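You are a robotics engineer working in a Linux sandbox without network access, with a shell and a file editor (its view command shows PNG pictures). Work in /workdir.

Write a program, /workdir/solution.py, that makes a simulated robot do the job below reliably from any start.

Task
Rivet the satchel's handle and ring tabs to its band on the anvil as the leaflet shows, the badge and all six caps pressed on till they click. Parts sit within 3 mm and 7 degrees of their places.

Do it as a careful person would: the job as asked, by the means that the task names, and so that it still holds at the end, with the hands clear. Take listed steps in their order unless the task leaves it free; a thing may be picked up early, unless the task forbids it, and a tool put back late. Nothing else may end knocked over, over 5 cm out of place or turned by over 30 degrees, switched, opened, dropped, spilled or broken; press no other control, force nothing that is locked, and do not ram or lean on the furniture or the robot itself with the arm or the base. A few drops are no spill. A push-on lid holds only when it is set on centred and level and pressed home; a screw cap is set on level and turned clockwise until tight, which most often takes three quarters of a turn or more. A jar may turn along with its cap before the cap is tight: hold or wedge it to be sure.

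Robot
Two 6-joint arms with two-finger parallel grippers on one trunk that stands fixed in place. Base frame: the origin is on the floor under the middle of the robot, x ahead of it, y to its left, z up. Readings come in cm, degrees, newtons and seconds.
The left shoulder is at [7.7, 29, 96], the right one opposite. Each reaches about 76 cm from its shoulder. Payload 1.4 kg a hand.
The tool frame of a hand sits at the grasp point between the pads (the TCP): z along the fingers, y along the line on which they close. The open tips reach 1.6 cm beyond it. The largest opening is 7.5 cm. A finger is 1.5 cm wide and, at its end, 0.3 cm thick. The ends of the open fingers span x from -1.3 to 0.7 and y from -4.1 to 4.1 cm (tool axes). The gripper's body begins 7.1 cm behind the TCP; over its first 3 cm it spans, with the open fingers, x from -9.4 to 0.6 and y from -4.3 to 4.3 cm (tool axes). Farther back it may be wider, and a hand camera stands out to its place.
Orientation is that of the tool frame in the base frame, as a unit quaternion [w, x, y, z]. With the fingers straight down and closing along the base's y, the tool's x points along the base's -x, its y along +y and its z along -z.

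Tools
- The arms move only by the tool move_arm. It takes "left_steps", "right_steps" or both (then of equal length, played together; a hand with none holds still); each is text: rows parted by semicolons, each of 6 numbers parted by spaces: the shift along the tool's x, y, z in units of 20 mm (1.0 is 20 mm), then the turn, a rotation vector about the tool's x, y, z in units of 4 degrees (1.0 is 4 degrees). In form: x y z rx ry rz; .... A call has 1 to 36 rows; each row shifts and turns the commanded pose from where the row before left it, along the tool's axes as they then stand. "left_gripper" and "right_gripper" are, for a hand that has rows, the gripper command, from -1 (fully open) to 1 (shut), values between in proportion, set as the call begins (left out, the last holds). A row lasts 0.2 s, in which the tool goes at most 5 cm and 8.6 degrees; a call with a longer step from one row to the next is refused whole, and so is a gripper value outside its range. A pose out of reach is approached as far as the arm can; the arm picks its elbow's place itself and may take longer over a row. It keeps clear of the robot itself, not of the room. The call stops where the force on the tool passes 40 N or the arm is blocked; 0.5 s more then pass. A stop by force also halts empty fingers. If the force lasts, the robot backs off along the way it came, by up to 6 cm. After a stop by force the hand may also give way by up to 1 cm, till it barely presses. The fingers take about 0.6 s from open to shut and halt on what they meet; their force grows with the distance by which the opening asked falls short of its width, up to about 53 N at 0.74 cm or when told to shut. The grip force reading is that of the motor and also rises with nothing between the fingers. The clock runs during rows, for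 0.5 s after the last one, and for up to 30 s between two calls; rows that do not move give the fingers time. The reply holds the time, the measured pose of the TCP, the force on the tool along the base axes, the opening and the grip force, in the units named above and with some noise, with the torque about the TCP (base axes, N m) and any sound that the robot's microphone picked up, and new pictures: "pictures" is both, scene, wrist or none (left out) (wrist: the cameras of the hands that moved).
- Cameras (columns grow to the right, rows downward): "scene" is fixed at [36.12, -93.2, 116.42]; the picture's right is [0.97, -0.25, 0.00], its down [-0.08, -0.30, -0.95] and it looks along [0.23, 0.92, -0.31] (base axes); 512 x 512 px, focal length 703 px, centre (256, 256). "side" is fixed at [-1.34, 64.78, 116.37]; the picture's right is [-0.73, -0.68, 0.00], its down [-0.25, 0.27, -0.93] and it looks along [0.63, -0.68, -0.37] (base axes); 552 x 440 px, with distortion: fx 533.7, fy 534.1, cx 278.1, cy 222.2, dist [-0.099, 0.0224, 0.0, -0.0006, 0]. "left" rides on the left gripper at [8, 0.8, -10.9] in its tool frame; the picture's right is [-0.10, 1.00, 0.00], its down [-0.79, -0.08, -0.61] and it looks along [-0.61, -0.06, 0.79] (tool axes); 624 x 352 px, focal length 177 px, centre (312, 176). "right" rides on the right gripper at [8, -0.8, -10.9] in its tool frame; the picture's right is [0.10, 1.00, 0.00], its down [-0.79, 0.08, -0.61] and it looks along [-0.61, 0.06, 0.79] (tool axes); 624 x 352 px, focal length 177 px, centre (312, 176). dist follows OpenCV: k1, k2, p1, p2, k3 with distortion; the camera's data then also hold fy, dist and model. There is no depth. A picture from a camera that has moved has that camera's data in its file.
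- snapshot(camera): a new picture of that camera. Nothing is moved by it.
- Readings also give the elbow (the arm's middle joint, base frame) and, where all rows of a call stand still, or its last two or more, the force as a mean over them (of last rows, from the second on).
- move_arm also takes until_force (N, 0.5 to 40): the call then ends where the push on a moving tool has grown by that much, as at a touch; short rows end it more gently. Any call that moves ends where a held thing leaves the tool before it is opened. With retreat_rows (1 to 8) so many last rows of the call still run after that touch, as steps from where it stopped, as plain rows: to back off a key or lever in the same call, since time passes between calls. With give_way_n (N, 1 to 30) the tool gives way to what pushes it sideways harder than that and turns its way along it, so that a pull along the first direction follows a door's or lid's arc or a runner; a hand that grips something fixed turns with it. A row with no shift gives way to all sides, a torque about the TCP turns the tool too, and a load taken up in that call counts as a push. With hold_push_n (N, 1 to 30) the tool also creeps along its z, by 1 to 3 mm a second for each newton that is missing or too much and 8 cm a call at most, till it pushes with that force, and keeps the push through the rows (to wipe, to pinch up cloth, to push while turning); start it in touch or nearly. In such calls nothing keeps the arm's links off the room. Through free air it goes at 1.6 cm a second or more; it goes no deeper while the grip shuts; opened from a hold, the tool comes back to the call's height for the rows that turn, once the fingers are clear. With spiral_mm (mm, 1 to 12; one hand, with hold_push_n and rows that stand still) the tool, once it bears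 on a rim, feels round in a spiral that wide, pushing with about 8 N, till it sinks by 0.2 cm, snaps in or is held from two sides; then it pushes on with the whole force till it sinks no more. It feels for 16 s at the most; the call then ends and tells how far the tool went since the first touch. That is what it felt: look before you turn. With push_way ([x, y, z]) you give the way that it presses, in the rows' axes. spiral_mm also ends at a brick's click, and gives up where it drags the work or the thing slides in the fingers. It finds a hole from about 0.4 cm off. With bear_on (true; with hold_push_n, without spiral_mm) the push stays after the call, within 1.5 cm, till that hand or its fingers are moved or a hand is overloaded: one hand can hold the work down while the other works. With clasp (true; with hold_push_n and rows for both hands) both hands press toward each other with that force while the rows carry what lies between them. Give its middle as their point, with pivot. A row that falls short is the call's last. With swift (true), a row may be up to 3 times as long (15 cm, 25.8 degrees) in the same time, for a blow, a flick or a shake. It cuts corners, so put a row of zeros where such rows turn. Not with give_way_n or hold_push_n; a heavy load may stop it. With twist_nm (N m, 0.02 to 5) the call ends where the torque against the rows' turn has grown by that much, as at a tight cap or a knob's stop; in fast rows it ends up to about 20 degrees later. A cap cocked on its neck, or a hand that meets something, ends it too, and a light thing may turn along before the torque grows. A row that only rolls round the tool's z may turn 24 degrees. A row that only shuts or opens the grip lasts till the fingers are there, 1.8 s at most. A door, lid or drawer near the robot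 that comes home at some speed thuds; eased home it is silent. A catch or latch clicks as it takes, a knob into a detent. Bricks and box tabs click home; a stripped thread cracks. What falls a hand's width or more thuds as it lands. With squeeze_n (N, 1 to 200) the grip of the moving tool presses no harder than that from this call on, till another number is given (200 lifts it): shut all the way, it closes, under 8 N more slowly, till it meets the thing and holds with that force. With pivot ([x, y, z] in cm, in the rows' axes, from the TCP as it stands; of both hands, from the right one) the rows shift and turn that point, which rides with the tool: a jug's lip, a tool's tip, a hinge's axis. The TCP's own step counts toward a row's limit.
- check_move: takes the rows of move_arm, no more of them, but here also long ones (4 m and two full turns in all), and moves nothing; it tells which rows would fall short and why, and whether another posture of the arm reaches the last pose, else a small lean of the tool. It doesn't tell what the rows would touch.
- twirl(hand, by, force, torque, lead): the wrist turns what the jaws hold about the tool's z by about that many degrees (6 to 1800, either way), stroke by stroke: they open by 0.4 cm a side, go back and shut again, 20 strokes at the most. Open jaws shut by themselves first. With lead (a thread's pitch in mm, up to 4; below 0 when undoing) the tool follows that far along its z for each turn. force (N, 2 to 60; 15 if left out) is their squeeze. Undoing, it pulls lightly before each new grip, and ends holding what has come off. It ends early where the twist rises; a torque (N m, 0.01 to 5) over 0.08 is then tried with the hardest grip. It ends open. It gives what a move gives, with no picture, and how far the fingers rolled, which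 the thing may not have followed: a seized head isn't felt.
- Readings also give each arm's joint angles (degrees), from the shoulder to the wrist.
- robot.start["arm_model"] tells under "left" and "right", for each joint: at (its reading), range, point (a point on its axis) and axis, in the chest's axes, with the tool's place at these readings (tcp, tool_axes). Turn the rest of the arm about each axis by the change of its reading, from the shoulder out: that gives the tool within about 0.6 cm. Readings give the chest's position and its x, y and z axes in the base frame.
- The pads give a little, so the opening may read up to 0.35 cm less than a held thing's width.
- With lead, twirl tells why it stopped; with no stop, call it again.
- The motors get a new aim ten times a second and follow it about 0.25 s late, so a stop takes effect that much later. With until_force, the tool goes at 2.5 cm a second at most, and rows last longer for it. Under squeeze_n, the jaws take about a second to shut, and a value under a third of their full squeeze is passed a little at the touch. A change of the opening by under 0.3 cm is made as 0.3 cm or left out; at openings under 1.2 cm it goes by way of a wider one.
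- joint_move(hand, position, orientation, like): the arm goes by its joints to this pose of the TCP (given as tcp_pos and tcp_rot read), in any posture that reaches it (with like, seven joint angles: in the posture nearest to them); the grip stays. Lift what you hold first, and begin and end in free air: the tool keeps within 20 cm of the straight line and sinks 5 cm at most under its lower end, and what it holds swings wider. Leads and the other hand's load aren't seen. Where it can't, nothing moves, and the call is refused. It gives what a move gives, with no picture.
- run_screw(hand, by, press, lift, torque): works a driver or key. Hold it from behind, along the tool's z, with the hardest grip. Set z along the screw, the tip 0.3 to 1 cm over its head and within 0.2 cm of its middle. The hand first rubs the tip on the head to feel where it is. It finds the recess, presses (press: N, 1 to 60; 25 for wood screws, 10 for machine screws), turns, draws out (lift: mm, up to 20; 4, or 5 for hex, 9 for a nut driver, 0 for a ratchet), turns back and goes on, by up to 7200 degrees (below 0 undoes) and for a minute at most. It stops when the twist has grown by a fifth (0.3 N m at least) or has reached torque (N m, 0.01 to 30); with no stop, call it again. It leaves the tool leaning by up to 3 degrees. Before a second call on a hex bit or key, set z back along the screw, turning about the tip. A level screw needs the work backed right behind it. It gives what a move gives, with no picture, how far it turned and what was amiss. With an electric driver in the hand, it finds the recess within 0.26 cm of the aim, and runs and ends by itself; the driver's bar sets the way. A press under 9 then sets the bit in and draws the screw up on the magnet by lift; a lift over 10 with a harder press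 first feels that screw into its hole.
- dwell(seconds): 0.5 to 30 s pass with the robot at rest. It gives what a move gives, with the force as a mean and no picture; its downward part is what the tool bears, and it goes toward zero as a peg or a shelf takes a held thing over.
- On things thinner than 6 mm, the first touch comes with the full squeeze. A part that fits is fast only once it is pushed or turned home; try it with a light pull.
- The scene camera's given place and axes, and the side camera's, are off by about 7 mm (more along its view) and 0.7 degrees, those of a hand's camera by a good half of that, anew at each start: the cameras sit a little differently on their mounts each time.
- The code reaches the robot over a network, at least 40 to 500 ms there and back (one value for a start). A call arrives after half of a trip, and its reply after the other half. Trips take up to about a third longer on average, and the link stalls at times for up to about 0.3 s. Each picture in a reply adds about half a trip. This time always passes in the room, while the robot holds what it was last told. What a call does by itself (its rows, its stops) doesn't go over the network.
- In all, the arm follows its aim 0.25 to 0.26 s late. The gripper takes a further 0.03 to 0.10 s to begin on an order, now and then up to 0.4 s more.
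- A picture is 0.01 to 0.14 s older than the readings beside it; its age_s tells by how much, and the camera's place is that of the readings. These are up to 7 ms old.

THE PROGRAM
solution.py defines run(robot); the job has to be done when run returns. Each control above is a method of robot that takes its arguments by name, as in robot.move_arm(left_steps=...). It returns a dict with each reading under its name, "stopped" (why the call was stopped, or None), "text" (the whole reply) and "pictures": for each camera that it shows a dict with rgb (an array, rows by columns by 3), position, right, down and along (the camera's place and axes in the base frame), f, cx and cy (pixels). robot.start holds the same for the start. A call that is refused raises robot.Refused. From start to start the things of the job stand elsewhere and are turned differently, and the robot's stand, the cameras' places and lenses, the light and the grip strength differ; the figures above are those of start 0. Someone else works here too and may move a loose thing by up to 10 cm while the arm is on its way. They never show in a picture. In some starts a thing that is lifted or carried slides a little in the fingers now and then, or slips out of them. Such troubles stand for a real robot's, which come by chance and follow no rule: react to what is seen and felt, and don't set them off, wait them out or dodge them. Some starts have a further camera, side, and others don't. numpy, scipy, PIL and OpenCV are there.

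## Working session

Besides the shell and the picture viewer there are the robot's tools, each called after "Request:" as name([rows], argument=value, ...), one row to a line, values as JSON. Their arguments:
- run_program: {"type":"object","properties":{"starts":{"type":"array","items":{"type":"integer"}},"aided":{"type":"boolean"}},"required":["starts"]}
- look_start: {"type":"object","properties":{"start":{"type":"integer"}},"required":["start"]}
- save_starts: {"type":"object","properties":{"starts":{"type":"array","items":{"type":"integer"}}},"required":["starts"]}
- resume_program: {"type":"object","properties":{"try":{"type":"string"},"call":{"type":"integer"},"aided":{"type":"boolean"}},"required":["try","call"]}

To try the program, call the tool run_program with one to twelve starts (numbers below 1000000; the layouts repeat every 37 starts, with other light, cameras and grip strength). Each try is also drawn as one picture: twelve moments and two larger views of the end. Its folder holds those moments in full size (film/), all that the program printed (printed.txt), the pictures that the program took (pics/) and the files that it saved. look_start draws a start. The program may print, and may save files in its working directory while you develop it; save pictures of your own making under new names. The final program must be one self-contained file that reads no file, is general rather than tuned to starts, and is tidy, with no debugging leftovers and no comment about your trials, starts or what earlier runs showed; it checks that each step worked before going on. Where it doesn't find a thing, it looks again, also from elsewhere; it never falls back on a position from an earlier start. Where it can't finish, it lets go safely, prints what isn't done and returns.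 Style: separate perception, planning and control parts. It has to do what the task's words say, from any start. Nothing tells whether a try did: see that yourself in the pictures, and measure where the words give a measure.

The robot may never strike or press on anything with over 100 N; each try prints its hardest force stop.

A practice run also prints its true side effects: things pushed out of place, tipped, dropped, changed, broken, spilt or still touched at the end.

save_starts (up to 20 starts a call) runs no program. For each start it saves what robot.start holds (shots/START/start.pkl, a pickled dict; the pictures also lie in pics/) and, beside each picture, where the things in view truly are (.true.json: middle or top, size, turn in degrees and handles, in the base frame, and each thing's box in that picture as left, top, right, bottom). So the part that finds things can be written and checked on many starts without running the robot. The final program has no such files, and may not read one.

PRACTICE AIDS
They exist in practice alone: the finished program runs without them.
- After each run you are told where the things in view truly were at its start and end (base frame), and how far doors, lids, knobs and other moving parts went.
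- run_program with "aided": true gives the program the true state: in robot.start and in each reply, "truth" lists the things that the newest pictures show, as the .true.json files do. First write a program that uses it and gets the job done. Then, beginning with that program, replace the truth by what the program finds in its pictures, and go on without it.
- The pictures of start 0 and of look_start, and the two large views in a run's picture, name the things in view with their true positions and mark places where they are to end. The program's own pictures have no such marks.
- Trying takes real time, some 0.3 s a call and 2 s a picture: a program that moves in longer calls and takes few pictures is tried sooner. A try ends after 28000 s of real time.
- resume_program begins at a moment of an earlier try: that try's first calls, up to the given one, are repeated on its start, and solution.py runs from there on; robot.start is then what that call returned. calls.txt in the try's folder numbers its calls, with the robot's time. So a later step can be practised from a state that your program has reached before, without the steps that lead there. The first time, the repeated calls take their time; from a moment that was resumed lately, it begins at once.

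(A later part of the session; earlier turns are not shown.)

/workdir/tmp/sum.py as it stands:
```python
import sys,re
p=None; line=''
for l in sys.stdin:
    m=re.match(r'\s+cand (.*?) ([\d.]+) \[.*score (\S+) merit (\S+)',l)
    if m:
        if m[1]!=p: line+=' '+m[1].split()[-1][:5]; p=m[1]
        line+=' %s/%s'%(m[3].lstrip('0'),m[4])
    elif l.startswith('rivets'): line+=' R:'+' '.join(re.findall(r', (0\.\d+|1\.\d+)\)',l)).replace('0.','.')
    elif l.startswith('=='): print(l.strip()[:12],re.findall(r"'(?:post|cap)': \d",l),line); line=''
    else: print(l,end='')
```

```bash
cd /workdir && cat src/60_job.py dev/harness.py dev/dbg.py
```

```text
# =============================================================================================
# The job
# =============================================================================================

POST_TIP = POST_LENGTH - DIMPLE_DEPTH  # above the anvil's top

# How far a part sinks unforced when it has found its place, and how much of that proves it.
SINKINGS = {POST: (DIMPLE_DEPTH, 0.11), BADGE: (0.16, 0.07), CAP: (0.4, 0.2)}


class Job:
    """Fills the slots in the leaflet's order, and checks each step before the next."""

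    PATIENCE = 14  # tries and recoveries for one step

    def __init__(self, robot):
        self.hands = Hands(robot)
        self.snaps = 0  # how many had been heard when the last step was done
        self.steps = leaflet_steps()
        self.slots = [slot for step in self.steps for slot in step]
        self.scene = self.planner = None

    # ---- Knowing where the parts are

    def survey(self):
        views = self.hands.tour()
        self.scene = self.hands.scene = read_scene(views)
        self.planner = self.hands.planner = Planner(self.scene, [arm.eye for arm in self.hands.arms.values()])
        for place in self.planner.sweep_places():
            views += self.hands.look_round(self.planner.lookout(place), 2)
        self.scene.hints = []
        self.take_stock(views)
        recalibrate(self.scene, views)
        dump(dict(sc=self.scene, V=views), 'survey.pkl'); stock(self)  #D
        self.search(self.scene.anvil.place)

    def take_stock(self, views):
        """Looks in the views for all the missing parts, and closely at the doubtful ones."""
        plan = Plan(views, self.scene.bench, [self.scene.anvil, *self.scene.placed])
        find_missing_parts(self.scene, plan)
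        for _ in range(3):
            find_missing_rivets(self.scene, plan)
            if not self.scene.doubtful():
                break
            for body in self.scene.doubtful():
                self.examine(body)

    def search(self, place):
        """Looks for the missing parts, first round a place and then farther off, until all are found."""
        scene = self.scene
        places = [place, *sorted(self.planner.sweep_places(), key=lambda other: norm(other - place))]
        views, visited = [], []
        while places and len(visited) < 12 and not scene.complete():
            hints = [hint for hint in scene.hints if all(norm((hint - spot)[:2]) > 4 for spot in visited)]
            visited.append(hints[0] if hints else places.pop(0))
            views += self.hands.look_round(self.planner.lookout(visited[-1]), 3)
            if views:
                self.take_stock(views)
        if not scene.complete():
            self.take_stock(views + self.hands.tour())
        for body in sorted(scene.ghosts, key=scene.ghosts.get, reverse=True):
            if scene.ghosts[body] > 0.4 and scene.missing(body.shape):
                scene.loose.append(body)
        scene.hints, scene.ghosts = [], {}
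        stock(self)  #D

    def examine(self, body):
        """Looks closely at a loose post or cap, to be sure what it is and how it lies; tells whether it is there."""
        blockers = self.scene.standing(body)
        views = self.hands.look_round(body.middle, 3, [body])
        score, found = reidentify(body, views, blockers) if views else (0, body)
        if score > 0.4 and found.shape is CAP and 35 < tilt_of(found.pose) < 140 and all(
                bore_shows(view, found) < 0.4 for view in views):
            views += self.hands.look_round(found.middle, 1, [body], found.pose[:3, 2])
            score, found = reidentify(found, views, blockers)
        print('EXAMINED', describe((min(body.certainty, 9), body)), '->', describe((score, found)), len(views), TR(self.hands.arm, found), 'call', self.hands.arm.robot.n)  #D
        self.scene.forget(body)
        if score > 0.7:
            self.scene.loose.append(found)
        else:
            self.scene.ghosts[found] = score
        return score > 0.7

    # ---- Moving the parts

    def relay(self, body, transfers):
        """Moves a part to another place on the table."""
        transfer = self.hands.first_possible(transfers)
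        if transfer is None:
            raise Trouble("no hand gets at a %s" % body.shape.name)
        print('RELAY', plan_text(body, transfer), 'tilt %.0f -> %.0f' % (tilt_of(body.pose), tilt_of(transfer.goal)))  #D
        self.hands.pick(body, transfer)
        self.release_slot(body)
        self.deposit()

    def deposit(self):
        """Sets the held part down at its goal on the table, and sees how it has come to rest."""
        body = self.hands.held
        self.hands.carry()
        self.hands.set_down()
        if body.shape in ROUND and not self.examine(body):
            self.search(body.place)

    def put_away(self):
        """Lays the held part aside."""
        hands, transfer = self.hands, self.hands.transfer
        hands.check_grip()
        self.release_slot(hands.held)
        options = self.planner.returns(hands.held, transfer.start, [transfer.grasp])
        transfer.goal = transfer.start
        hands.transfer = hands.first_possible(option for option in options if option.eye is transfer.eye) or transfer
        self.deposit()

    def release_slot(self, body):
        """Counts a part as loose."""
        self.scene.forget(body)
        self.scene.loose.append(body)
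        for slot in self.slots:
            if slot.part is body:
                slot.part, slot.done = None, False

    def shift(self, body, goals, attempt):
        """Stands a fallen part up, or moves an upright one to where it gets to the goals more easily."""
        fallen = tilt_of(body.pose) > 35
        self.relay(body, self.planner.rightings(body, 5 + 8 * attempt) if fallen else self.planner.stopovers(body, goals))

    def clear_anvil(self):
        for _ in range(6):
            for body in self.planner.in_the_way()[:1]:
                goals = [goal for slot in self.slots if slot.shape is body.shape for goal in slot.goals(self.scene)]
                self.shift(body, goals, 0)

    def take_for(self, slot):
        """Takes up the part that suits the slot best, after moving it about if need be."""
        goals = slot.goals(self.scene)
        for attempt in range(7):
            parts = [slot.part] if slot.part else [body for body in self.scene.loose if body.shape is slot.shape]
            upright = [body for body in parts if tilt_of(body.pose) <= 35]
            if not parts:
                self.search(self.scene.anvil.place)
            elif not upright:
                self.shift(parts[0], goals, attempt)
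            else:
                costs = self.planner.prospects([body.pose for body in upright], goals, grasps_of(slot.shape))
                upright = [upright[k] for k in np.argsort(costs)[:3]]
                options = heapq.merge(*(self.planner.deliveries(body, goals) for body in upright), key=lambda t: t.cost)
                transfer = self.hands.first_possible(options)
                if transfer is None or transfer.cost > (30 if slot.shape is BADGE else 9):
                    stopover = next(self.planner.stopovers(upright[0], goals), None)
                    if transfer is None or attempt < 2 and stopover and stopover.cost + 4 < transfer.cost:
                        self.shift(upright[0], goals, attempt)
                        continue
                body = next(body for body in upright if body.pose is transfer.start)
                print('PLAN', str(slot)[4:25], plan_text(body, transfer))  #D
                self.hands.pick(body, transfer)
                return self.release_slot(body)
        raise Trouble("no %s can be taken up" % slot.shape.name)

    def fit(self, slot):
        """Puts the held part in its slot and lets it go."""
        hands, body, anvil = self.hands, self.hands.held, self.scene.anvil.pose

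        def above(height):
            return lambda: shifted(slot.home(self.scene, hands.transfer.goal), height * Z)

        hands.carry(-2.5 * anvil[:3, 1] * (slot.shape in (STRIP, BAND)))
        if slot.shape in SINKINGS:
            depth, enough = SINKINGS[slot.shape]
            hands.insert(above(depth), depth, enough)
            if slot.shape is CAP:
                hands.press_held()
        else:
            hands.thread(above(POST_TIP - slot.height), slot.ends)
            hands.arm.reach(hands.carrying(above({STRIP: 0.6, BAND: 0.4}.get(slot.shape, 0.1))()))
        hands.let_go()
        self.scene.loose.remove(body)
        self.scene.placed.append(body)
        slot.part = body

    # ---- Checking

    def look_at(self, slots):
        """Near views of the parts of neighbouring slots, or of both ends of a long one."""
        middle = np.mean([slot.along for slot in slots])
        places = [(middle, 3)] if slots[0].shape.radius < 5 else [(-9.6, 2), (9.6, 2)]
        views = [view for along, count in places for view in self.hands.look_round(
            self.scene.on_anvil(along, slots[0].height + 0.5)[:3, 3], count, [slot.part for slot in slots])]
        if not views:
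            raise Trouble("%s cannot be looked at" % slots[0])
        return views

    def inspect(self, slots, views):
        """Returns those of the slots whose parts do not sit well."""
        homes = [slot.home(self.scene, slot.part.pose) for slot in slots]
        for slot, home in zip(slots, homes):
            slot.part.pose = home
        askew, lost = [], []
        for slot, home in zip(slots, homes):
            there = measure(slot.part, home, views, self.scene.bodies())
            print(' RESULT', str(slot)[4:25], 'q %.2f' % slot.part.match, twist_between(home, slot.part.pose), TR(self.hands.arm, slot.part), 'call', self.hands.arm.robot.n)  #D
            if not there:
                lost.append(slot.part)
            elif sits_well(slot.part, home, slot.ends):
                measure_level(slot.part, home, views, self.scene.bodies())
            else:
                askew.append(slot)
        if lost:
            raise Astray(lost, homes[0][:3, 3])
        return askew

    def posts_stand(self, slot, views):
        """Whether all the posts show through the holes of this slot's part."""
        posts = [anchor.part for anchor in slot.anchors]
        for post in posts:
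            measure_level(post, post.pose, views, self.scene.bodies())
        print(' POSTS', [gleams(post, views) for post in posts])  #D
        return all(gleams(post, views) for post in posts)

    # ---- The steps

    def fill_slots(self, slots):
        for slot in slots:
            self.take_for(slot)
            self.fit(slot)

    def check(self, slots):
        """Tells whether the parts of a step are right; mends those that are not."""
        first = slots[0]
        if first.proud and self.hands.snaps > self.snaps:
            return True
        views = self.look_at(slots)
        askew = self.inspect(slots, views)
        if first.shape is STRIP and (askew or not self.posts_stand(first, views)):
            self.relay(first.part, self.planner.returns(first.part, first.part.pose, grasps_of(STRIP)))
            raise Trouble("the strip does not go over the posts")
        self.fill_slots(askew)
        return not askew and (not first.proud or self.hands.press_home(first.part))

    def try_step(self, slots):
        if slots[0].shape is STRIP:
            self.clear_anvil()
        self.fill_slots([slot for slot in slots if slot.part is None])
        if self.check(slots):
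            self.snaps = self.hands.snaps
            for slot in slots:
                slot.done = True
                if slot.proud:
                    slot.part.pose = shifted(slot.home(self.scene, slot.part.pose), -slot.proud * Z)
            print('STEP DONE', slots[0], 'call', self.hands.arm.robot.n, 'real %.0f' % (_time.time() - T0))  #D

    def recover(self, trouble):
        """Frees the hand, finds what has gone astray, and has bare posts checked again."""
        print('TROUBLE', trouble, 'call', self.hands.arm.robot.n)  #D
        self.hands.arm.lift(3)
        if isinstance(trouble, Astray):
            for body in trouble.bodies:
                self.release_slot(body)
                self.scene.forget(body)
        if self.hands.held:
            self.put_away()
        if not any(slot.shape is STRIP and slot.part for slot in self.slots):
            for slot in self.slots:
                slot.done = False
        if isinstance(trouble, Astray):
            self.search(trouble.place)

    def work(self):
        self.survey()
        trouble, setbacks = None, collections.Counter()
        while not all(slot.done for slot in self.slots):
            step = next(step for step in self.steps if not all(slot.done for slot in step))
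            try:
                if trouble:
                    self.recover(trouble)
                else:
                    self.try_step(step)
                trouble = None
            except Trouble as new:
                trouble = new
            setbacks[step[0]] += not step[0].done
            if setbacks[step[0]] > self.PATIENCE:
                raise trouble or Trouble("%s does not stay in its place" % step[0])

    def leave(self):
        """Lets go of what is held and takes the hands away."""
        for _ in range(3):
            with contextlib.suppress(Trouble):
                self.hands.arm.lift(3)
                if self.hands.held:
                    self.put_away()
                return self.hands.park()


def run(robot):
    robot = Recorder(robot)  #D
    job = Job(robot)
    try:
        job.work()
    except Trouble as trouble:
        print("Stopped: %s." % trouble)
    except Exception: print(_tb.format_exc())  #D
    dump(dict(job=job), 'end.pkl')  #D
    job.leave()
    for slot in job.slots:
        if not slot.done:
            print("Not done: %s." % slot)

# ---- dev harness ----
import pickle as _pk, os as _os, time as _time, traceback as _tb, glob as _glob
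np.set_printoptions(precision=2,suppress=True,linewidth=200)
LIMIT=1100
class Recorder:
    def __init__(s, robot, n0=0):
        s.r = robot; s.start = robot.start; s.Refused = robot.Refused; s.n=n0
    def __getattr__(s, name):
        if name.startswith('__'): raise AttributeError(name)
        f = getattr(s.r, name)
        def call(**k):
            s.n+=1
            if s.n==LIMIT: raise RuntimeError('call limit')
            o = f(**k)
            with open('log.txt','a') as g: _b.print('##',s.n,name,{a:b for a,b in k.items() if 'steps' not in a},'\n'+o['text'],file=g)
            for l in o['text'].split('\n'):
                if l.startswith('heard'): print('    HEARD',l,'call',s.n)
            return o
        return call
def _shapes(): return {k:v for k,v in globals().items() if isinstance(v,Shape) and k.isupper()}
class _P(_pk.Pickler):
    def persistent_id(s,o):
        if isinstance(o,Shape):
            for k,v in _shapes().items():
                if v is o: return ('shape',k)
        if isinstance(o,type) and globals().get(o.__name__) is o and o.__module__==Eye.__module__: return ('class',o.__name__)
        if isinstance(o,Recorder): return ('robot',)
        if isinstance(o,np.ndarray) and o.shape[:2]==(352,624):
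            if o.dtype!=np.uint8: return ('none',)
            return ('png',id(o),cv2.imencode('.png',o)[1].tobytes())
        if isinstance(o,np.ndarray) and o.size>300000: return ('none',)
def dump(obj,f): _P(open(f,'wb')).dump(obj)
def load(f,robot=None):
    class U(_pk.Unpickler):
        def persistent_load(s,p):
            if p[0] in('shape','class'): return globals()[p[1]]
            if p[0]=='png': return cv2.imdecode(np.frombuffer(p[2],np.uint8),-1)
            return robot if p[0]=='robot' else None
    return U(open(f,'rb')).load()

def resume(robot,f):
    robot=Recorder(robot); S=load('/workdir/runs/'+f,robot); robot.n=S['n']; return robot,S
def reaching(arm,place,tilt,roll=0): return pointing(place,heading(np.asarray(place)-arm.kinematics.base),tilt)@pose(turn=roll*Z)
def tips(F,x=0.0,h=0.0): return F@pose((-x,0,-(FINGER_END-h)))
def said(a): return [l for l in a.reply['text'].split('\n') if not l.startswith(('left','right','chest','time','stops so')) or 'reach' in l]
import builtins as _b
def dprint(*a,**k):
    with open('dev.txt','a') as f: _b.print(*a,file=f,**k)

def keep(view,hands):
    VV[:]=[view]; _os.makedirs('v',exist_ok=True)
    dump(dict(v=view,sc=hands.scene,held=hands.held,truth=hands.arm.reply.get('truth')),'v/%04d.pkl'%hands.arm.robot.n)
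cv2.setNumThreads(1)
print=dprint; VV=[]
T0=_time.time()
_TN={'post':'rivet post','cap':'rivet cap','strip':'stiffening strip','band':'leather band','handle':'leather handle','ring tab':'ring tab','badge':'oval badge'}
def _truth(a,b,near):
    L=[t for t in a.reply.get('truth',[]) if t['name']==_TN[b.shape.name]]
    return min(L,key=lambda t:norm(np.array(t['centre'])-near)) if L else None
def TR(a,b):
    P=b.pose if b.holder is None else a.fingers@b.pose; t=_truth(a,b,P[:3,3])
    return t and 'T %s y%d t%d'%(t['centre'],t['yaw'],t['tilt'])
def terr(a,b,v):
    P=outer_frame(v,b); m=apply(P,b.shape.middle); t=_truth(a,b,m)
    return t and 'T-est %s t%d/%d'%(np.array(t['centre'])-m,t['tilt'],tilt_of(P))
def describe(p): return '%s %s t%d %.2f'%(p[1].shape.name,p[1].place.round(1),tilt_of(p[1].pose),p[0])
def plan_text(b,t):
    G=t.start@t.grasp.fingers; E=t.goal@t.grasp.fingers
    return '%s %s->%s %s cost %.1f tilt %.0f->%.0f az %.0f->%.0f at %s'%(b.shape.name,b.place.round(1),t.goal[:3,3].round(1),t.eye.hand,t.cost,angle_between(G[:3,2],-Z),angle_between(E[:3,2],-Z),wrap(heading(G[:3,1])-90),wrap(heading(E[:3,1])-90),t.grasp.point_in_part.round(1))
def stock(job):
    print('STOCK',*['%s(%.1f,%.1f,%.1f%s)'%(b.shape.name,*b.place,' t%d'%tilt_of(b.pose) if tilt_of(b.pose)>5 else '') for b in job.scene.loose])
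```

```bash
cd /workdir && ls runs | tail -40 | tr '\n' ' '; echo; cat dev/sum.py; for k in strip band handle "ring tab" badge cap post; do echo "$k: $(cat runs/04[0-6]*/dev.txt | grep "DABS $k" | awk '{print $NF}' | tr '\n' ' ')"; done; cat dev/off.py; cat tmp/plan.py
```

```text
040_start2 040_start25 040_start3 040_start31 040_start4 040_start5 040_start8 040_start9 041_start0 041_start1 042_start0 042_start1 042_start16 042_start2 042_start21 042_start25 042_start3 042_start31 042_start4 042_start5 042_start8 042_start9 043_start0 043_start21 043_start8 044_start31 045_start10 045_start13 045_start15 045_start3 045_start6 045_start9 046_start37 046_start39 046_start42 046_start45 046_start48 046_start62 046_start65 046_start68 
import sys,glob,re,collections
for d in sorted(glob.glob('/workdir/runs/%s_start*'%sys.argv[1]),key=lambda d:int(d.split('start')[1])):
    try: L=open(d+'/dev.txt').read().split('\n')
    except Exception: print(d,'no log'); continue
    done=[l for l in L if l.startswith('STEP DONE')]
    dabs=' '.join(l.split()[1][0]+l.split()[-1] for l in L if 'DABS' in l)
    snaps=' '.join(('' if 'HELD' in l else 'tip')+l.split()[1][0]+('' if l.split()[2]=='True' else 'NO')+l.split()[3] for l in L if l.strip().startswith('SNAP'))
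    print('==',d.split('_')[1],'steps',len(done),done[-1][done[-1].index('call'):] if done else '','| relays',sum(l.startswith('RELAY') for l in L),'lost',sum(l.startswith('LOST') for l in L),'refused',sum('  refused' in l for l in L),'| dabs',dabs,'| snaps',snaps)
    T=[l[8:].replace(' is not where it should be',' astray').replace(' call ','@')[:60] for l in L if l.startswith('TROUBLE')]
    if T: print('   ','; '.join(T))
    for l in L:
        if l.startswith(('Stopped','TRAVEL')) or 'Error' in l: print('   ',l[:200])
strip: 5 5 4 10 9 9 4 7 5 4 14 1 4 5 25 9 2 5 6 5 7 1 1 1 8 1 9 5 7 2 5 
band: 4 6 5 6 4 5 2 9 3 1 1 1 10 3 4 2 1 1 2 1 7 1 2 4 1 2 2 3 4 
handle: 1 13 2 7 3 2 17 1 1 1 6 9 2 
ring tab: 1 1 1 1 1 1 1 1 1 1 1 1 1 1 1 2 1 1 1 1 1 1 1 1 1 1 1 1 1 
badge: 1 17 27 1 5 1 32 2 25 3 2 3 5 26 2 1 1 2 2 10 2 1 18 23 22 1 1 1 10 5 1 3 2 2 1 1 9 1 2 1 1 2 11 14 1 20 12 1 1 19 
cap: 2 2 2 1 9 1 1 21 1 13 1 21 1 2 3 9 2 1 2 3 1 1 1 2 1 1 1 2 1 1 1 1 2 2 1 2 1 1 1 1 1 1 1 1 1 
post: 4 3 3 5 2 2 4 2 25 1 3 3 2 2 2 2 2 7 3 7 15 6 3 3 3 20 2 3 8 4 2 3 2 4 28 2 4 3 3 3 2 2 3 1 3 4 4 2 3 1 3 3 4 3 4 3 2 3 3 2 8 2 4 3 2 4 4 3 3 2 2 1 8 3 1 5 4 1 5 3 4 4 10 2 3 1 13 5 1 16 5 7 2 5 12 5 4 3 10 1 25 8 1 10 18 2 13 8 1 2 10 3 1 1 4 5 4 5 2 10 5 5 1 3 13 26 7 2 2 5 4 2 9 2 3 8 3 5 2 2 4 3 15 8 2 4 1 2 2 13 1 2 2 2 2 1 5 10 4 5 2 1 1 5 2 4 9 2 7 5 2 2 5 2 6 1 3 5 5 2 1 5 2 2 16 3 18 2 2 5 3 24 5 2 3 2 1 5 1 2 3 15 3 3 5 2 2 7 13 10 5 2 4 1 5 3 8 2 2 5 5 8 3 2 7 17 17 18 5 2 5 2 2 5 4 26 31 10 5 5 4 
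import sys; sys.path.insert(0,'/workdir/dev')
from util import *
for f in sorted(glob.glob('/workdir/src/*.py')): exec(compile(open(f).read(),f,'exec'))
def getviews(run):
    L=loadlog(run); st=L[0][2]; eyes={h:Eye(h,st) for h in('left','right')}
    V=[View(eyes[h],o) for n,k,o in L[1:] for h in o.get('pictures',{}) if h in eyes]
    return L,eyes,V
def truth(k):
    T={}
    for f in glob.glob('/workdir/shots/%d/pics/*.true.json'%(k%37)):
        for t in json.load(open(f))['things']: T[(t['name'],tuple(t['centre']))]=t
    return list(T.values())
def rect(v,T,ea,eb,res,ch=None):
    A,B=np.meshgrid(np.arange(ea[0],ea[1],res)+res/2,np.arange(eb[1],eb[0],-res)-res/2)
    uv=v.project(apply(T,np.dstack([A,B,0*A])))
    return sample(v.raw if ch is None else channel(v.raw/v.white,ch),uv,cv2.INTER_CUBIC),sample(v.clear,uv,cv2.INTER_NEAREST)
S9=[0,1,2,3,4,5,8,14,17,22,28,35]
def draw(v,bodies,s=3,box=None,blockers=(),found=True,reach=2):
    im=zoom(v.raw,s).copy(); U=[]
    for b in bodies:
        for look,P,uv,n in outline_samples(v,b,blockers):
            U.append(uv)
            for p in uv: cv2.circle(im,tuple(((p+.5)*s-.5).round().astype(int)),0 if s<6 else 1,(255,0,0),-1)
    if box is not None:
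        if np.isscalar(box):
            c=np.vstack(U).mean(0) if U else v.project(outer_frame(v,bodies[0])[:3,3]); c=np.clip(c,box,[624-box,352-box]); box=(c[0]-box,c[1]-box,c[0]+box,c[1]+box)
        x0,y0,x1,y1=[int(a)*s for a in box]; im=im[y0:y1,x0:x1]
    return im
def calib(V):
    eyes=list({v.eye:0 for v in V})
    marks,S=calibrate_on_spots(V); A=Body(ANVIL,Plan(V,.25,(22,-36),(72,42)).search(*PATTERNS[ANVIL])[0][1],(1,1,.0,0,0,2))
    for r in (4,3): adjust([trace(v,A,r) for v in V],[A],tolerance=r/2)
    for r in (3,2,1.5,1.5):
        T=[trace(v,A,r,noise=1) for v in V]; adjust(S+T,[A]+marks,V,eyes,tolerance=r/3)
    return A,marks,S,T
def facing(v,o,ext,res,ch=None):
    d=unit(o-v.camera[:3,3]); a=unit(np.cross(d,Z)); b=np.cross(a,d)
    return rect(v,frame(o,a,b,-d),(-ext,ext),(-ext,ext),res,ch)[0]
def nearest(V,p,k):
    return sorted([v for v in V if v.shows(p+np.array([[1,1,0],[-1,-1,0],[1,-1,1],[-1,1,1]])*.7).all()],key=lambda v:-v.scale(p))[:k]
def loadC(k):
    C=pickle.load(open('/workdir/tmp/C.pkl','rb'))[k]; L,eyes,V=getviews('/workdir/runs/010_start%d'%k)
    for h in eyes: eyes[h].errors=C['errors'][h]; eyes[h].grip=C['grip'][h]
    for v,s in zip(V,C['slack']): v.slack=s; v.update()
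    return eyes,V,Body(ANVIL,C['anvil'],(1,1,0,0,0,2))
def tr(k,name): return [t for t in truth(k) if name in t['name']]
def blend(V,F,ea,eb,res,power=6,top=None):
    A,B=np.meshgrid(np.arange(ea[0],ea[1],res)+res/2,np.arange(eb[1],eb[0],-res)-res/2); P=apply(F,np.dstack([A,B,0*A])); tot=wt=0
    for v in V:
        uv=v.project(P); d=v.camera[:3,3]-P; w=sample(cv2.erode(v.clear,np.ones((5,5))),uv,cv2.INTER_NEAREST)*(v.scale(P)/10*np.clip(unit(d)@F[:3,2],0,1))**power*(((P-v.camera[:3,3])@v.camera[:3,2])>2)
        tot=tot+w[...,None]*sample(v.raw,uv,cv2.INTER_CUBIC)/v.white; wt=wt+w
    return tot/np.maximum(wt,1e-12)[...,None]
def ticks(im,ea,eb,res):
    im=np.ascontiguousarray(im)
    for a in range(int(np.ceil(ea[0])),int(ea[1])+1):
        x=int((a-ea[0])/res); cv2.line(im,(x,0),(x,6 if a%5 else 14),(255,255,0))
    for b in range(int(np.ceil(eb[0])),int(eb[1])+1):
        y=int((eb[1]-b)/res); cv2.line(im,(0,y),(6 if b else 14,y),(255,255,0))
    return im
SHAPES={s.name:s for s in (ANVIL,STRIP,BAND,RACK,HANDLE,TAB,BADGE,STAND,POST,CAP,BLOCK)}
def loadB(k):
    eyes,V,A=loadC(k); C=pickle.load(open('/workdir/tmp/C.pkl','rb'))[k]
    return eyes,V,[Body(SHAPES[n],p,s) for n,p,s in C['bodies']]
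def infront(v,b,sc=5): return b.shape.radius>5 or (v.shows(b.place) and v.scale(b.place)>sc and (b.place-v.camera[:3,3])@v.camera[:3,2]>3)
exec(open('/workdir/dev/harness.py').read())
print=_b.print
exec(open('/workdir/dev/dbg.py').read())
print=_b.print
exec(open('/workdir/dev/off.py').read())
import sys,time
from multiprocessing import Pool
def one(d):
    S=load(d+'/survey.pkl'); sc=S['sc']; eyes=list({v.eye:0 for v in S['V']}); P=Planner(sc,eyes); slots=[s for st in leaflet_steps() for s in st]; o=[]
    for b in sc.loose:
        goals=[g for s in slots if s.shape is b.shape for g in s.goals(sc)]
        if tilt_of(b.pose)>35: t=next(P.rightings(b,5),None); k='R'
        else:
            t=next(P.deliveries(b,goals),None); k='D'
            if t is None or t.cost>9:
                c=t and round(t.cost); t=next(P.stopovers(b,goals),None); k='D%s S'%c
        if t is None or t.cost>9 or 'S' in k: o.append('%s(%.0f,%.0f) %s%s'%(b.shape.name,*b.place[:2],k,t and round(t.cost)))
    for s in slots:
        if s.shape in ROUND:
            c=P.prospects([pose((35,-15,74)),pose((35,15,74))],s.goals(sc),grasps_of(s.shape)).min()
            if c>4: o.append('slot %s %.1f: %.0f'%(s.shape.name,s.along,c))
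    return d.split('_')[1]+': '+'; '.join(o)
with Pool(2) as p:
    for l in p.imap(one,[d for a in sys.argv[1:] for d in sorted(glob.glob('/workdir/runs/'+a))]): print(l)
```

```bash
cd /workdir && for r in 046_start37 046_start45 046_start48 046_start62 046_start65; do echo "=== $r"; awk '/^PLAN strip/{f=1} f{print} /DABS strip/{if(f) exit}' runs/$r/dev.txt | cut -c1-170 | grep -v belies | head -42; done
```

```text
=== 046_start37
PLAN strip at 0.0 cm from  strip [52.9 29.2 76. ]->[52.  -1.7 76.6] left cost 1.9 tilt 35->35 az 9->-90 at [-0.7  0.  -0. ]
 seen [-0.08  0.08  0.03 -0.    0.    0.1 ] [0.95] T [53.3, 29.8, 76.1] y10 t0
 at grasp err [ 0.09  0.01  0.05  0.   -0.03 -0.01] [-0.14  0.04  0.42]
 shut w 2.72 of 2.78 []
  in hand [-0.02  0.01  0.01  0.12 -0.03  0.16] w 2.72 T-est [ 0.59  0.51 -0.01] t0/0
  in hand [0.86] [ 0.01  0.01 -0.    0.01 -0.02 -0.06] w 2.72 T-est [ 0.46  0.62 -0.06] t1/1
  in hand [0.92] [ 0.   -0.   -0.01  0.19 -0.08 -0.11] w 2.72 T-est [0.47 0.6  0.  ] t0/0
  in hand [0.97] [ 0.02  0.    0.    0.04  0.11 -0.03] w 2.72 T-est [ 0.49  0.53 -0.05] t1/0
   dab [-0.23  0.25 -0.71] seen [-0.17  0.27 -0.67  0.63 -0.08  0.22] h 77.30 [-1.8  1.  -0.5]
    ends [-0.11  0.27 -0.58 -0.1   0.27 -0.84]
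  DABS strip left 1
=== 046_start45
PLAN strip at 0.0 cm from  strip [40.1 43.2 76. ]->[41.7 14.5 76.6] left cost 0.5 tilt 5->5 az 18->-90 at [ 0.3  0.  -0.4]
 seen [-0.03 -0.    0.05 -0.   -0.    0.43] [0.95] T [41.2, 42.6, 76.1] y18 t0
 at grasp err [-0.04 -0.02  0.04 -0.1  -0.15  0.04] [-0.41  0.16  0.63]
 shut w 2.75 of 2.78 []
  in hand [-0.    0.   -0.02  0.12  0.01  0.03] w 2.75 T-est [ 1.1  -0.63 -0.08] t0/0
  in hand [0.95] [-0.   -0.   -0.01 -0.01  0.03 -0.01] w 2.75 T-est [ 0.7  -0.66  0.03] t0/0
  in hand [0.98] [-0.01 -0.   -0.03  0.01  0.21  0.03] w 2.75 T-est [ 0.69 -0.7  -0.05] t1/0
  in hand [0.98] [-0.    0.   -0.03 -0.01  0.29  0.01] w 2.75 T-est [ 0.71 -0.69 -0.01] t1/0
   dab [ 0.12 -0.15  0.03] seen [ 0.13 -0.17  0.08  0.05 -0.6  -0.17] h 77.99 [-0.2  0.3  2.8]
    ends [ 0.17 -0.16  0.07  0.09 -0.16  0.05]
  in hand [1.0] [ 0.    0.   -0.03 -0.    0.32  0.02] w 2.75 T-est [ 0.77 -0.69 -0.01] t1/0
   dab [-0.05 -0.14  0.08] seen [ 0.   -0.09  0.09 -0.08 -0.55 -0.18] h 78.01 [-0.5  0.1  2.3]
    ends [-0.01 -0.09  0.06 -0.08 -0.09  0.11]
  in hand [0.99] [-0.01  0.   -0.03  0.01  0.42  0.01] w 2.75 T-est [ 0.78 -0.66 -0.01] t1/0
   dab [ 0.04 -0.07  0.08] seen [ 0.06 -0.05  0.08 -0.04 -0.66  0.05] h 78.01 [-0.5  0.3  2.6]
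    ends [ 0.06 -0.11  0.08  0.06 -0.11  0.09]
  in hand [0.99] [-0.    0.   -0.03  0.    0.36  0.01] w 2.75 T-est [ 0.75 -0.67 -0.01] t1/0
   dab [-0.06 -0.14  0.07] seen [-0.05 -0.14  0.08  0.01 -0.43  0.05] h 78.00 [ 0.2 -0.2  3.6]
    ends [-0.03 -0.09  0.08  0.   -0.09  0.08]
  in hand [0.97] [-0.    0.   -0.03  0.06  0.37  0.01] w 2.75 T-est [ 0.74 -0.6  -0.06] t1/0
   dab [-0.16  0.03 -0.55] seen [-0.13  0.05 -0.57  0.18 -0.07  0.1 ] h 77.37 [-0.9  0.5 -0.6]
    ends [-0.24  0.01 -0.52 -0.08  0.01 -0.6 ]
  DABS strip left 5
=== 046_start48
PLAN strip at 0.0 cm from  strip [40.9 35.2 76. ]->[46.8  4.6 76.6] left cost 0.7 tilt 15->15 az 7->-90 at [-0.7  0.  -0.3]
 seen [-0.05  0.01  0.03 -0.    0.    0.2 ] [0.98] T [41.9, 34.6, 76.1] y6 t0
 at grasp err [ 0.01 -0.01 -0.05  0.18 -0.04  0.01] [-0.03 -0.11  0.59]
 shut w 2.76 of 2.78 []
  in hand [ 0.01  0.03 -0.01  0.12  0.05  0.  ] w 2.76 T-est [ 1.06 -0.68 -0.04] t0/0
  in hand [0.93] [ 0.   -0.    0.01  0.04  0.1   0.01] w 2.76 T-est [ 0.76 -0.64 -0.03] t1/0
  in hand [0.98] [ 0.01 -0.    0.    0.01  0.21  0.02] w 2.76 T-est [ 0.65 -0.68 -0.02] t0/0
  in hand [0.96] [ 0.    0.    0.    0.04  0.49 -0.01] w 2.76 T-est [ 0.7  -0.63  0.  ] t1/0
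   dab [ 0.17 -0.11  0.01] seen [ 0.19 -0.15  0.07 -0.04 -0.57 -0.02] h 78.04 [ 1.1 -0.7  2.3]
    ends [ 0.19 -0.13  0.04  0.18 -0.13  0.06]
  in hand [0.99] [ 0.01 -0.   -0.    0.03  0.89  0.04] w 2.76 T-est [ 0.68 -0.65  0.  ] t1/0
   dab [ 0.02 -0.15  0.03] seen [ 0.03 -0.15  0.07  0.05 -0.6  -0.16] h 78.03 [ 1.1 -0.5  2.3]
    ends [ 0.04 -0.13  0.07 -0.04 -0.13  0.05]
  in hand [0.97] [ 0.    0.   -0.01 -0.02  0.34 -0.  ] w 2.76 T-est [ 0.73 -0.64 -0.  ] t1/0
   dab [-0.05 -0.17  0.05] seen [-0.05 -0.19  0.08  0.12 -0.39 -0.26] h 78.02 [0.6 0.1 3.7]
    ends [ 0.01 -0.23  0.1  -0.1  -0.23  0.04]
  in hand [0.98] [ 0.01  0.   -0.01 -0.    0.79 -0.02] w 2.76 T-est [ 0.67 -0.67 -0.01] t1/0
   dab [-0.03 -0.15  0.07] seen [-0.02 -0.16  0.09  0.08 -0.5  -0.06] h 78.04 [-0.8  0.1  1.5]
    ends [ 0.03 -0.11  0.1   0.01 -0.11  0.06]
  in hand [0.98] [-0.    0.    0.    0.01  0.58 -0.05] w 2.76 T-est [ 0.72 -0.7  -0.05] t1/0
   dab [-0.09 -0.05  0.01] seen [-0.07 -0.07  0.03  0.43 -0.6  -0.09] h 77.97 [ 0.2 -0.   1.5]
    ends [-0.12 -0.08  0.11 -0.16 -0.07 -0.07]
  in hand [0.98] [-0.    0.01  0.   -0.04  0.8  -0.06] w 2.76 T-est [ 0.65 -0.73 -0.01] t1/0
   dab [-0.03 -0.11  0.06] seen [-0.02 -0.11  0.08 -0.06 -0.41 -0.12] h 78.02 [-0.4 -0.2  1.8]
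    ends [ 0.07 -0.15  0.06  0.01 -0.15  0.09]
  in hand [0.93] [-0.01 -0.   -0.01 -0.02 -0.    0.02] w 2.76 T-est [ 0.71 -0.71 -0.03] t0/0
   dab [-0.31  0.09 -0.56] seen [-0.3   0.15 -0.59 -0.07  0.11 -0.03] h 77.39 [ 0.4 -0.4 -0.2]
    ends [-0.33  0.19 -0.59 -0.16  0.2  -0.55]
  DABS strip left 7
=== 046_start62
PLAN strip at 0.0 cm from  strip [ 36.1 -16.8  75.2]->[57.6 -3.3 76.6] right cost 5.4 tilt 15->15 az 60->45 at [ 8.7  0.  -0.3]
 seen [ 0.01 -0.27  0.04 -0.    0.    0.02] [0.93] T [36.5, -16.2, 75.3] y-120 t0
 at grasp err [-0.03  0.03 -0.04  0.06  0.12  0.18] [-0.35 -0.16  0.43]
 shut w 2.77 of 2.78 []
  in hand [ 0.01  0.07 -0.01 -0.01 -0.01  0.11] w 2.77 T-est [ 0.36  0.8  -0.05] t0/0
  in hand [0.9] [ 0.01  0.02 -0.03 -0.08 -0.08 -0.04] w 2.77 T-est [0.09 0.88 0.04] t1/0
  in hand [0.96] [ 0.01  0.03 -0.01 -0.13  0.06 -0.05] w 2.77 T-est [0.15 0.77 0.05] t1/0
  in hand [0.93] [ 0.02  0.03 -0.01 -0.16  0.07 -0.08] w 2.77 T-est [0.06 0.83 0.07] t0/0
   dab [ 0.13  0.03 -0.1 ] seen [ 0.17  0.07  0.    0.11 -0.5  -0.1 ] h 77.93 [-1.  -0.3  1.2]
    ends [ 0.18  0.    0.06  0.13  0.06 -0.11]
  in hand [0.92] [ 0.01  0.03 -0.02 -0.12 -0.01 -0.11] w 2.77 T-est [0.12 0.82 0.06] t1/0
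   dab [-0.24 -0.08 -0.82] seen [-0.26 -0.05 -0.89 -0.41  0.11  0.12] h 77.06 [ 1.4  0.6 -0.4]
    ends [-0.23 -0.   -0.96 -0.17 -0.06 -0.81]
  DABS strip right 2
=== 046_start65
PLAN strip at 0.0 cm from  strip [52.2 27.3 76. ]->[52.2 -1.3 76.6] left cost 2.7 tilt 45->45 az -18->-90 at [-0.8  0.   0. ]
 seen [-0.07  0.05  0.04  0.    0.    0.12] [0.91] T [52.5, 27.4, 76.1] y-18 t0
 at grasp err [-0.02 -0.03 -0.08 -0.11 -0.07 -0.02] [-0.61 -0.22  0.49]
 shut w 2.72 of 2.78 []
  in hand [-0.01 -0.02  0.03  0.05 -0.05 -0.23] w 2.72 T-est [0.26 0.11 0.01] t0/0
  in hand [0.87] [ 0.01  0.    0.01 -0.07  0.12  0.07] w 2.72 T-est [0.16 0.19 0.  ] t1/0
  in hand [0.88] [ 0.01 -0.    0.01 -0.05  0.03  0.08] w 2.72 T-est [0.28 0.17 0.04] t0/0
  in hand [0.88] [ 0.01 -0.01  0.01 -0.05  0.17  0.11] w 2.72 T-est [0.2  0.1  0.03] t0/0
   dab [ 0.06 -0.12  0.01] seen [ 0.09 -0.15  0.04 -0.11 -0.42 -0.1 ] h 77.99 [-1.2  1.   1. ]
    ends [ 0.09 -0.14  0.01  0.07 -0.14  0.04]
  in hand [0.9] [ 0.02 -0.    0.01 -0.13  0.33  0.15] w 2.72 T-est [0.22 0.18 0.04] t0/0
   dab [-0.01 -0.13  0.02] seen [-0.   -0.16  0.03 -0.06 -0.51 -0.01] h 77.99 [-1.3  0.7  1.4]
    ends [-0.04 -0.13  0.02 -0.02 -0.13  0.04]
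  in hand [0.89] [ 0.01 -0.    0.01 -0.17  0.44  0.22] w 2.72 T-est [0.19 0.12 0.02] t0/0
   dab [-0.04 -0.18  0.  ] seen [-0.   -0.14  0.05 -0.09 -0.43 -0.24] h 77.97 [-2.2  1.1  1.2]
    ends [ 0.04 -0.21  0.01 -0.08 -0.21  0.06]
  in hand [0.73, 0.86, 0.76, 0.6] [-0.07 -0.01  0.04 -0.14 -0.94  0.25] w 2.72 T-est [ 0.27  0.18 -0.05] t2/1
   dab [-0.12 -0.28 -0.28] seen [-0.11 -0.3  -0.27 -1.82 -0.2  -0.01] h 77.69 [ 2.  -0.6  0.1]
    ends [-0.06 -0.22 -0.64 -0.09 -0.21  0.14]
  in hand [0.73, 0.86, 0.72, 0.66] [-0.   -0.01  0.03  0.27 -0.28 -0.16] w 2.72 T-est [0.22 0.29 0.04] t1/0
   dab [-0.13  0.37 -0.71] seen [-0.16  0.33 -0.77  0.19  0.74  0.23] h 77.21 [0.4 0.1 0.1]
    ends [-0.27  0.33 -0.71 -0.13  0.33 -0.8 ]
  DABS strip left 5
```

```bash
cd /workdir && grep -h "cand badge" runs/04[2-6]*/dev.txt | cut -c1-170 | awk '!s[$0]++' | head -90; echo; grep -h "cand ring tab" runs/04[5-6]*/dev.txt | cut -c1-170 | head -30
```

```text
  cand badge 1.4 [(array([39.,  2.]), 1.51), (array([69., 36.]), 0.89), (array([69., 35.]), 0.84)]
  cand badge 1.4 [(array([41.,  3.]), 0.72)]
  cand badge 0 [(array([ 60., -10.]), 0.6), (array([ 57., -21.]), 0.43), (array([28., 41.]), 0.75)]
  cand badge 1.4 []
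  cand badge 0 [(array([58., 16.]), 0.92), (array([28., 41.]), 0.73), (array([28., 38.]), 0.52)]
  cand badge 0 [(array([ 34., -23.]), 1.0), (array([47.,  3.]), 0.75), (array([28., 41.]), 0.73)]
  cand badge 1.4 [(array([38., -1.]), 0.57)]
  cand badge 0 [(array([47.,  4.]), 0.71), (array([43., 44.]), 0.68), (array([43., 49.]), 0.68)]
  cand badge 1.4 [(array([39.,  1.]), 0.54), (array([36.,  2.]), 0.66)]
  cand badge 0 [(array([43., 47.]), 0.86), (array([47.,  3.]), 0.65), (array([46.,  0.]), 0.83)]
  cand badge 1.4 [(array([38.,  2.]), 0.52), (array([40.,  5.]), 0.62)]
  cand badge 0 [(array([47.,  3.]), 0.69), (array([29., 13.]), 0.66), (array([43., 41.]), 0.92)]
  cand badge 1.4 [(array([38.,  2.]), 0.52), (array([40.,  5.]), 0.6)]
  cand badge 0 [(array([29., 13.]), 0.66), (array([43., 41.]), 0.92), (array([32.,  8.]), 0.61)]
  cand badge 1.4 [(array([38.,  2.]), 0.54), (array([40.,  5.]), 0.58)]
  cand badge 0 [(array([42., 39.]), 0.89), (array([31.,  8.]), 0.49), (array([42., 13.]), 0.46)]
  cand badge 1.4 [(array([37.,  2.]), 0.6), (array([40.,  5.]), 0.45)]
  cand badge 0 [(array([42., 41.]), 0.68), (array([42., 46.]), 0.72), (array([48.,  6.]), 0.46)]
  cand badge 1.4 [(array([39.,  2.]), 1.42)]
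  cand badge 1.4 [(array([34.,  6.]), 1.47), (array([59., 49.]), 0.91), (array([45., 53.]), 0.9)]
  cand badge 1.4 [(array([34.,  7.]), 0.76), (array([34.,  4.]), 0.4)]
  cand badge 0 [(array([18., 18.]), 0.77), (array([20., 18.]), 0.58), (array([26.,  2.]), 0.44)]
  cand badge 1.4 [(array([34.,  7.]), 0.76), (array([34.,  4.]), 0.41)]
  cand badge 0 [(array([18., 18.]), 0.76), (array([20., 18.]), 0.59), (array([26.,  2.]), 0.44)]
  cand badge 1.4 [(array([34.,  7.]), 0.76), (array([34.,  4.]), 0.42)]
  cand badge 0 [(array([17., 20.]), 0.51), (array([26.,  2.]), 0.44), (array([18., 18.]), 0.59)]
  cand badge 1.4 [(array([34.,  7.]), 0.76)]
  cand badge 0 [(array([17., 20.]), 0.51), (array([26.,  2.]), 0.44), (array([18., 18.]), 0.56)]
  cand badge 1.4 [(array([34.,  7.]), 0.75)]
  cand badge 0 [(array([17., 20.]), 0.49), (array([26.,  2.]), 0.45), (array([18., 18.]), 0.51)]
  cand badge 0 [(array([26.,  2.]), 0.45), (array([17., 20.]), 0.45), (array([18., 18.]), 0.48)]
  cand badge 0 [(array([26.,  2.]), 0.45), (array([17., 20.]), 0.44), (array([18., 18.]), 0.46)]
  cand badge 1.4 [(array([34.,  7.]), 0.88)]
  cand badge 0 [(array([26.,  2.]), 0.41), (array([17., 20.]), 0.37), (array([63., 50.]), 0.59)]
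  cand badge 1.4 [(array([29.,  2.]), 1.73), (array([55., 41.]), 1.02), (array([33., 58.]), 0.78)]
  cand badge 1.4 [(array([31.,  9.]), 1.66), (array([64., 46.]), 1.07), (array([65., 49.]), 0.79)]
  cand badge 1.4 [(array([30.,  5.]), 1.06)]
  cand badge 0 [(array([25.,  2.]), 1.16), (array([71., 62.]), 0.91), (array([54., 49.]), 1.3)]
  cand badge 0 [(array([40., 62.]), 1.3), (array([45., 61.]), 1.06), (array([52., 21.]), 0.88)]
  cand badge 1.4 [(array([28.,  8.]), 0.6)]
  cand badge 0 [(array([38., 23.]), 0.85), (array([25., 61.]), 0.43), (array([48., 49.]), 0.48)]
  cand badge 1.4 [(array([29.,  6.]), 0.45)]
  cand badge 0 [(array([47., 49.]), 0.49), (array([26., 59.]), 0.47), (array([38., 57.]), 0.51)]
  cand badge 0 [(array([47., 51.]), 0.63), (array([27., 61.]), 0.53), (array([52., 16.]), 0.75)]
  cand badge 0 [(array([47., 50.]), 0.59), (array([52., 16.]), 0.74), (array([27., 60.]), 0.59)]
  cand badge 0 [(array([46., 52.]), 0.71), (array([27., 60.]), 0.59), (array([38., 57.]), 0.52)]
  cand badge 1.4 [(array([31.,  8.]), 0.45), (array([29.,  6.]), 0.39)]
  cand badge 0 [(array([46., 51.]), 0.77), (array([27., 60.]), 0.59), (array([ 27., -21.]), 0.7)]
  cand badge 1.4 [(array([31.,  8.]), 0.46), (array([29.,  6.]), 0.37)]
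  cand badge 0 [(array([46., 51.]), 0.74), (array([27., 60.]), 0.59), (array([38., 57.]), 0.52)]
  cand badge 1.4 [(array([31.,  8.]), 0.44), (array([29.,  6.]), 0.4)]
  cand badge 0 [(array([47., 51.]), 0.71), (array([27., 60.]), 0.62), (array([38., 57.]), 0.51)]
  cand badge 1.4 [(array([31.,  8.]), 0.43), (array([29.,  6.]), 0.39)]
  cand badge 0 [(array([47., 51.]), 0.68), (array([27., 60.]), 0.62), (array([38., 57.]), 0.51)]
  cand badge 1.4 [(array([29.,  6.]), 0.36), (array([31.,  8.]), 0.36)]
  cand badge 0 [(array([47., 51.]), 0.75), (array([25., 61.]), 0.55), (array([38., 57.]), 0.54)]
  cand badge 0 [(array([55., 57.]), 0.58), (array([46., 49.]), 0.85), (array([43., 57.]), 1.33)]
  cand badge 0 [(array([40., 62.]), 0.96), (array([36., 59.]), 1.08), (array([42., 41.]), 0.45)]
  cand badge 0 [(array([40., 62.]), 0.92), (array([ 60., -13.]), 0.74), (array([36., 59.]), 0.95)]
  cand badge 0 [(array([40., 62.]), 0.92), (array([36., 59.]), 0.95), (array([33., 53.]), 0.63)]
  cand badge 0 [(array([40., 62.]), 0.91), (array([36., 59.]), 0.97), (array([33., 53.]), 0.71)]
  cand badge 0 [(array([40., 62.]), 0.9), (array([36., 58.]), 0.86), (array([33., 53.]), 0.71)]
  cand badge 1.4 [(array([29.,  6.]), 0.46), (array([29.,  9.]), 0.37)]
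  cand badge 0 [(array([40., 62.]), 0.9), (array([36., 58.]), 0.85), (array([33., 53.]), 0.71)]
  cand badge 1.4 [(array([29.,  6.]), 0.43), (array([29.,  9.]), 0.34)]
  cand badge 0 [(array([40., 62.]), 0.86), (array([36., 58.]), 0.71), (array([33., 53.]), 0.59)]
  cand badge 1.4 [(array([ 36., -14.]), 1.71), (array([64., 31.]), 0.94), (array([65., 30.]), 0.86)]
  cand badge 1.4 [(array([ 36., -15.]), 0.61), (array([ 36., -13.]), 0.57)]
  cand badge 0 [(array([25., 20.]), 1.1), (array([21., 19.]), 1.08), (array([24., -5.]), 0.81)]
  cand badge 1.4 [(array([ 36., -15.]), 0.61), (array([ 36., -13.]), 0.54)]
  cand badge 0 [(array([25., 20.]), 1.04), (array([21., 19.]), 0.89), (array([24., -5.]), 0.73)]
  cand badge 1.4 [(array([ 36., -15.]), 0.61), (array([ 36., -13.]), 0.56)]
  cand badge 0 [(array([25., 20.]), 1.04), (array([21., 19.]), 0.89), (array([24., -5.]), 0.72)]
  cand badge 0 [(array([25., 20.]), 1.01), (array([21., 19.]), 0.85), (array([24., -5.]), 0.72)]
  cand badge 1.4 [(array([ 36., -15.]), 0.64), (array([ 36., -13.]), 0.57)]
  cand badge 0 [(array([25., 20.]), 0.91), (array([20., 24.]), 0.76), (array([24., -5.]), 0.72)]
  cand badge 1.4 [(array([ 36., -15.]), 0.63), (array([ 36., -13.]), 0.58)]
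  cand badge 1.4 [(array([ 36., -15.]), 0.65), (array([ 36., -13.]), 0.59)]
  cand badge 0 [(array([25., 20.]), 0.87), (array([19., 25.]), 0.84), (array([24., -5.]), 0.71)]
  cand badge 0 [(array([25., 20.]), 0.87), (array([19., 25.]), 0.84), (array([24., -6.]), 0.7)]
  cand badge 1.4 [(array([ 36., -14.]), 0.99), (array([ 36., -11.]), 0.44)]
  cand badge 0 [(array([24., -6.]), 0.51), (array([20., -7.]), 0.35), (array([ 53., -17.]), 0.35)]
  cand badge 1.4 [(array([48., -2.]), 1.35), (array([99., 12.]), 0.67), (array([79., 33.]), 0.75)]
  cand badge 1.4 [(array([48., -2.]), 1.03)]
  cand badge 0 [(array([ 49., -33.]), 0.66), (array([ 66., -10.]), 0.48), (array([80., 33.]), 0.73)]
  cand badge 1.4 [(array([48., -2.]), 0.9), (array([51., -3.]), 0.41)]
  cand badge 0 [(array([47., -5.]), 0.95), (array([54., 28.]), 0.4), (array([54., 26.]), 0.36)]
  cand badge 1.4 [(array([48., -2.]), 0.89), (array([51., -3.]), 0.38)]
  cand badge 0 [(array([47., -5.]), 0.93), (array([37., -8.]), 0.94), (array([32., -5.]), 0.83)]
  cand badge 1.4 [(array([48., -2.]), 0.78), (array([51., -3.]), 0.36)]

  cand ring tab 0 [(array([34., -6.]), 1.61), (array([34.,  1.]), 1.57), (array([ 34., -13.]), 0.87)]
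  cand ring tab 0 [(array([34.,  1.]), 1.57), (array([ 34., -13.]), 0.87), (array([ 38., -13.]), 0.75)]
  cand ring tab 0 [(array([27., 11.]), 1.69), (array([62.,  5.]), 1.35), (array([31., -9.]), 0.97)]
  cand ring tab 0 [(array([62.,  5.]), 1.35), (array([31., -9.]), 0.97), (array([32., 48.]), 0.79)]
  cand ring tab 0 [(array([28., 19.]), 1.92), (array([30., 43.]), 0.94), (array([33., 44.]), 0.92)]
  cand ring tab 0 [(array([33., 12.]), 1.66), (array([60., 25.]), 1.38), (array([36., -5.]), 0.81)]
  cand ring tab 0 [(array([60., 25.]), 1.38), (array([36., -5.]), 0.81), (array([36., 53.]), 0.7)]
  cand ring tab 0 [(array([42., 20.]), 1.46), (array([ 27., -10.]), 1.55), (array([34.,  0.]), 0.78)]
  cand ring tab 0 [(array([42., 20.]), 1.46), (array([34.,  0.]), 0.78), (array([38.,  1.]), 0.76)]
  cand ring tab 0 [(array([36.,  7.]), 1.51), (array([35., 25.]), 1.41), (array([35., 56.]), 0.84)]
  cand ring tab 0 [(array([35., 25.]), 1.41), (array([35., 56.]), 0.84), (array([32., 57.]), 0.86)]
  cand ring tab 0 [(array([58., -1.]), 1.36), (array([37., 11.]), 0.77), (array([36., 52.]), 0.75)]
  cand ring tab 0 [(array([37., 11.]), 0.77), (array([36., 52.]), 0.75), (array([39., 52.]), 0.88)]
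  cand ring tab 1.2 []
  cand ring tab 0 [(array([64., 21.]), 1.14), (array([36., 53.]), 0.77), (array([39., 52.]), 0.84)]
  cand ring tab 0 [(array([40., 12.]), 1.43), (array([42., 47.]), 0.73), (array([45., 45.]), 0.73)]
  cand ring tab 0 [(array([42., 47.]), 0.73), (array([45., 45.]), 0.73), (array([37.,  3.]), 0.71)]
  cand ring tab 1.2 []
  cand ring tab 0 [(array([57.,  4.]), 1.5), (array([41., 41.]), 0.72), (array([44., 41.]), 0.76)]
  cand ring tab 0 [(array([30.,  2.]), 1.53), (array([44., 45.]), 1.31), (array([33.,  8.]), 0.79)]
  cand ring tab 0 [(array([44., 45.]), 1.31), (array([33.,  8.]), 0.79), (array([29.,  9.]), 0.71)]
  cand ring tab 0 [(array([43.,  7.]), 1.24), (array([46., -1.]), 0.82), (array([46., 47.]), 0.78)]
  cand ring tab 0 [(array([46., -1.]), 0.82), (array([46., 47.]), 0.78), (array([49., 46.]), 0.81)]
  cand ring tab 1.2 []
  cand ring tab 0 [(array([63.,  0.]), 1.2), (array([46., 46.]), 0.78), (array([49., 46.]), 0.82)]
  cand ring tab 0 [(array([31., 26.]), 1.72), (array([31., 19.]), 1.67), (array([34., 57.]), 0.87)]
  cand ring tab 0 [(array([31., 19.]), 1.67), (array([34., 57.]), 0.87), (array([31., 57.]), 0.77)]
  cand ring tab 0 [(array([38., -0.]), 0.77), (array([42., -1.]), 0.79), (array([64., -6.]), 1.15)]
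  cand ring tab 0 [(array([38., -0.]), 0.77), (array([42., -1.]), 0.79), (array([36., 48.]), 0.79)]
  cand ring tab 1.2 [(array([ 50., -23.]), 0.36), (array([ 52., -20.]), 0.35)]
```

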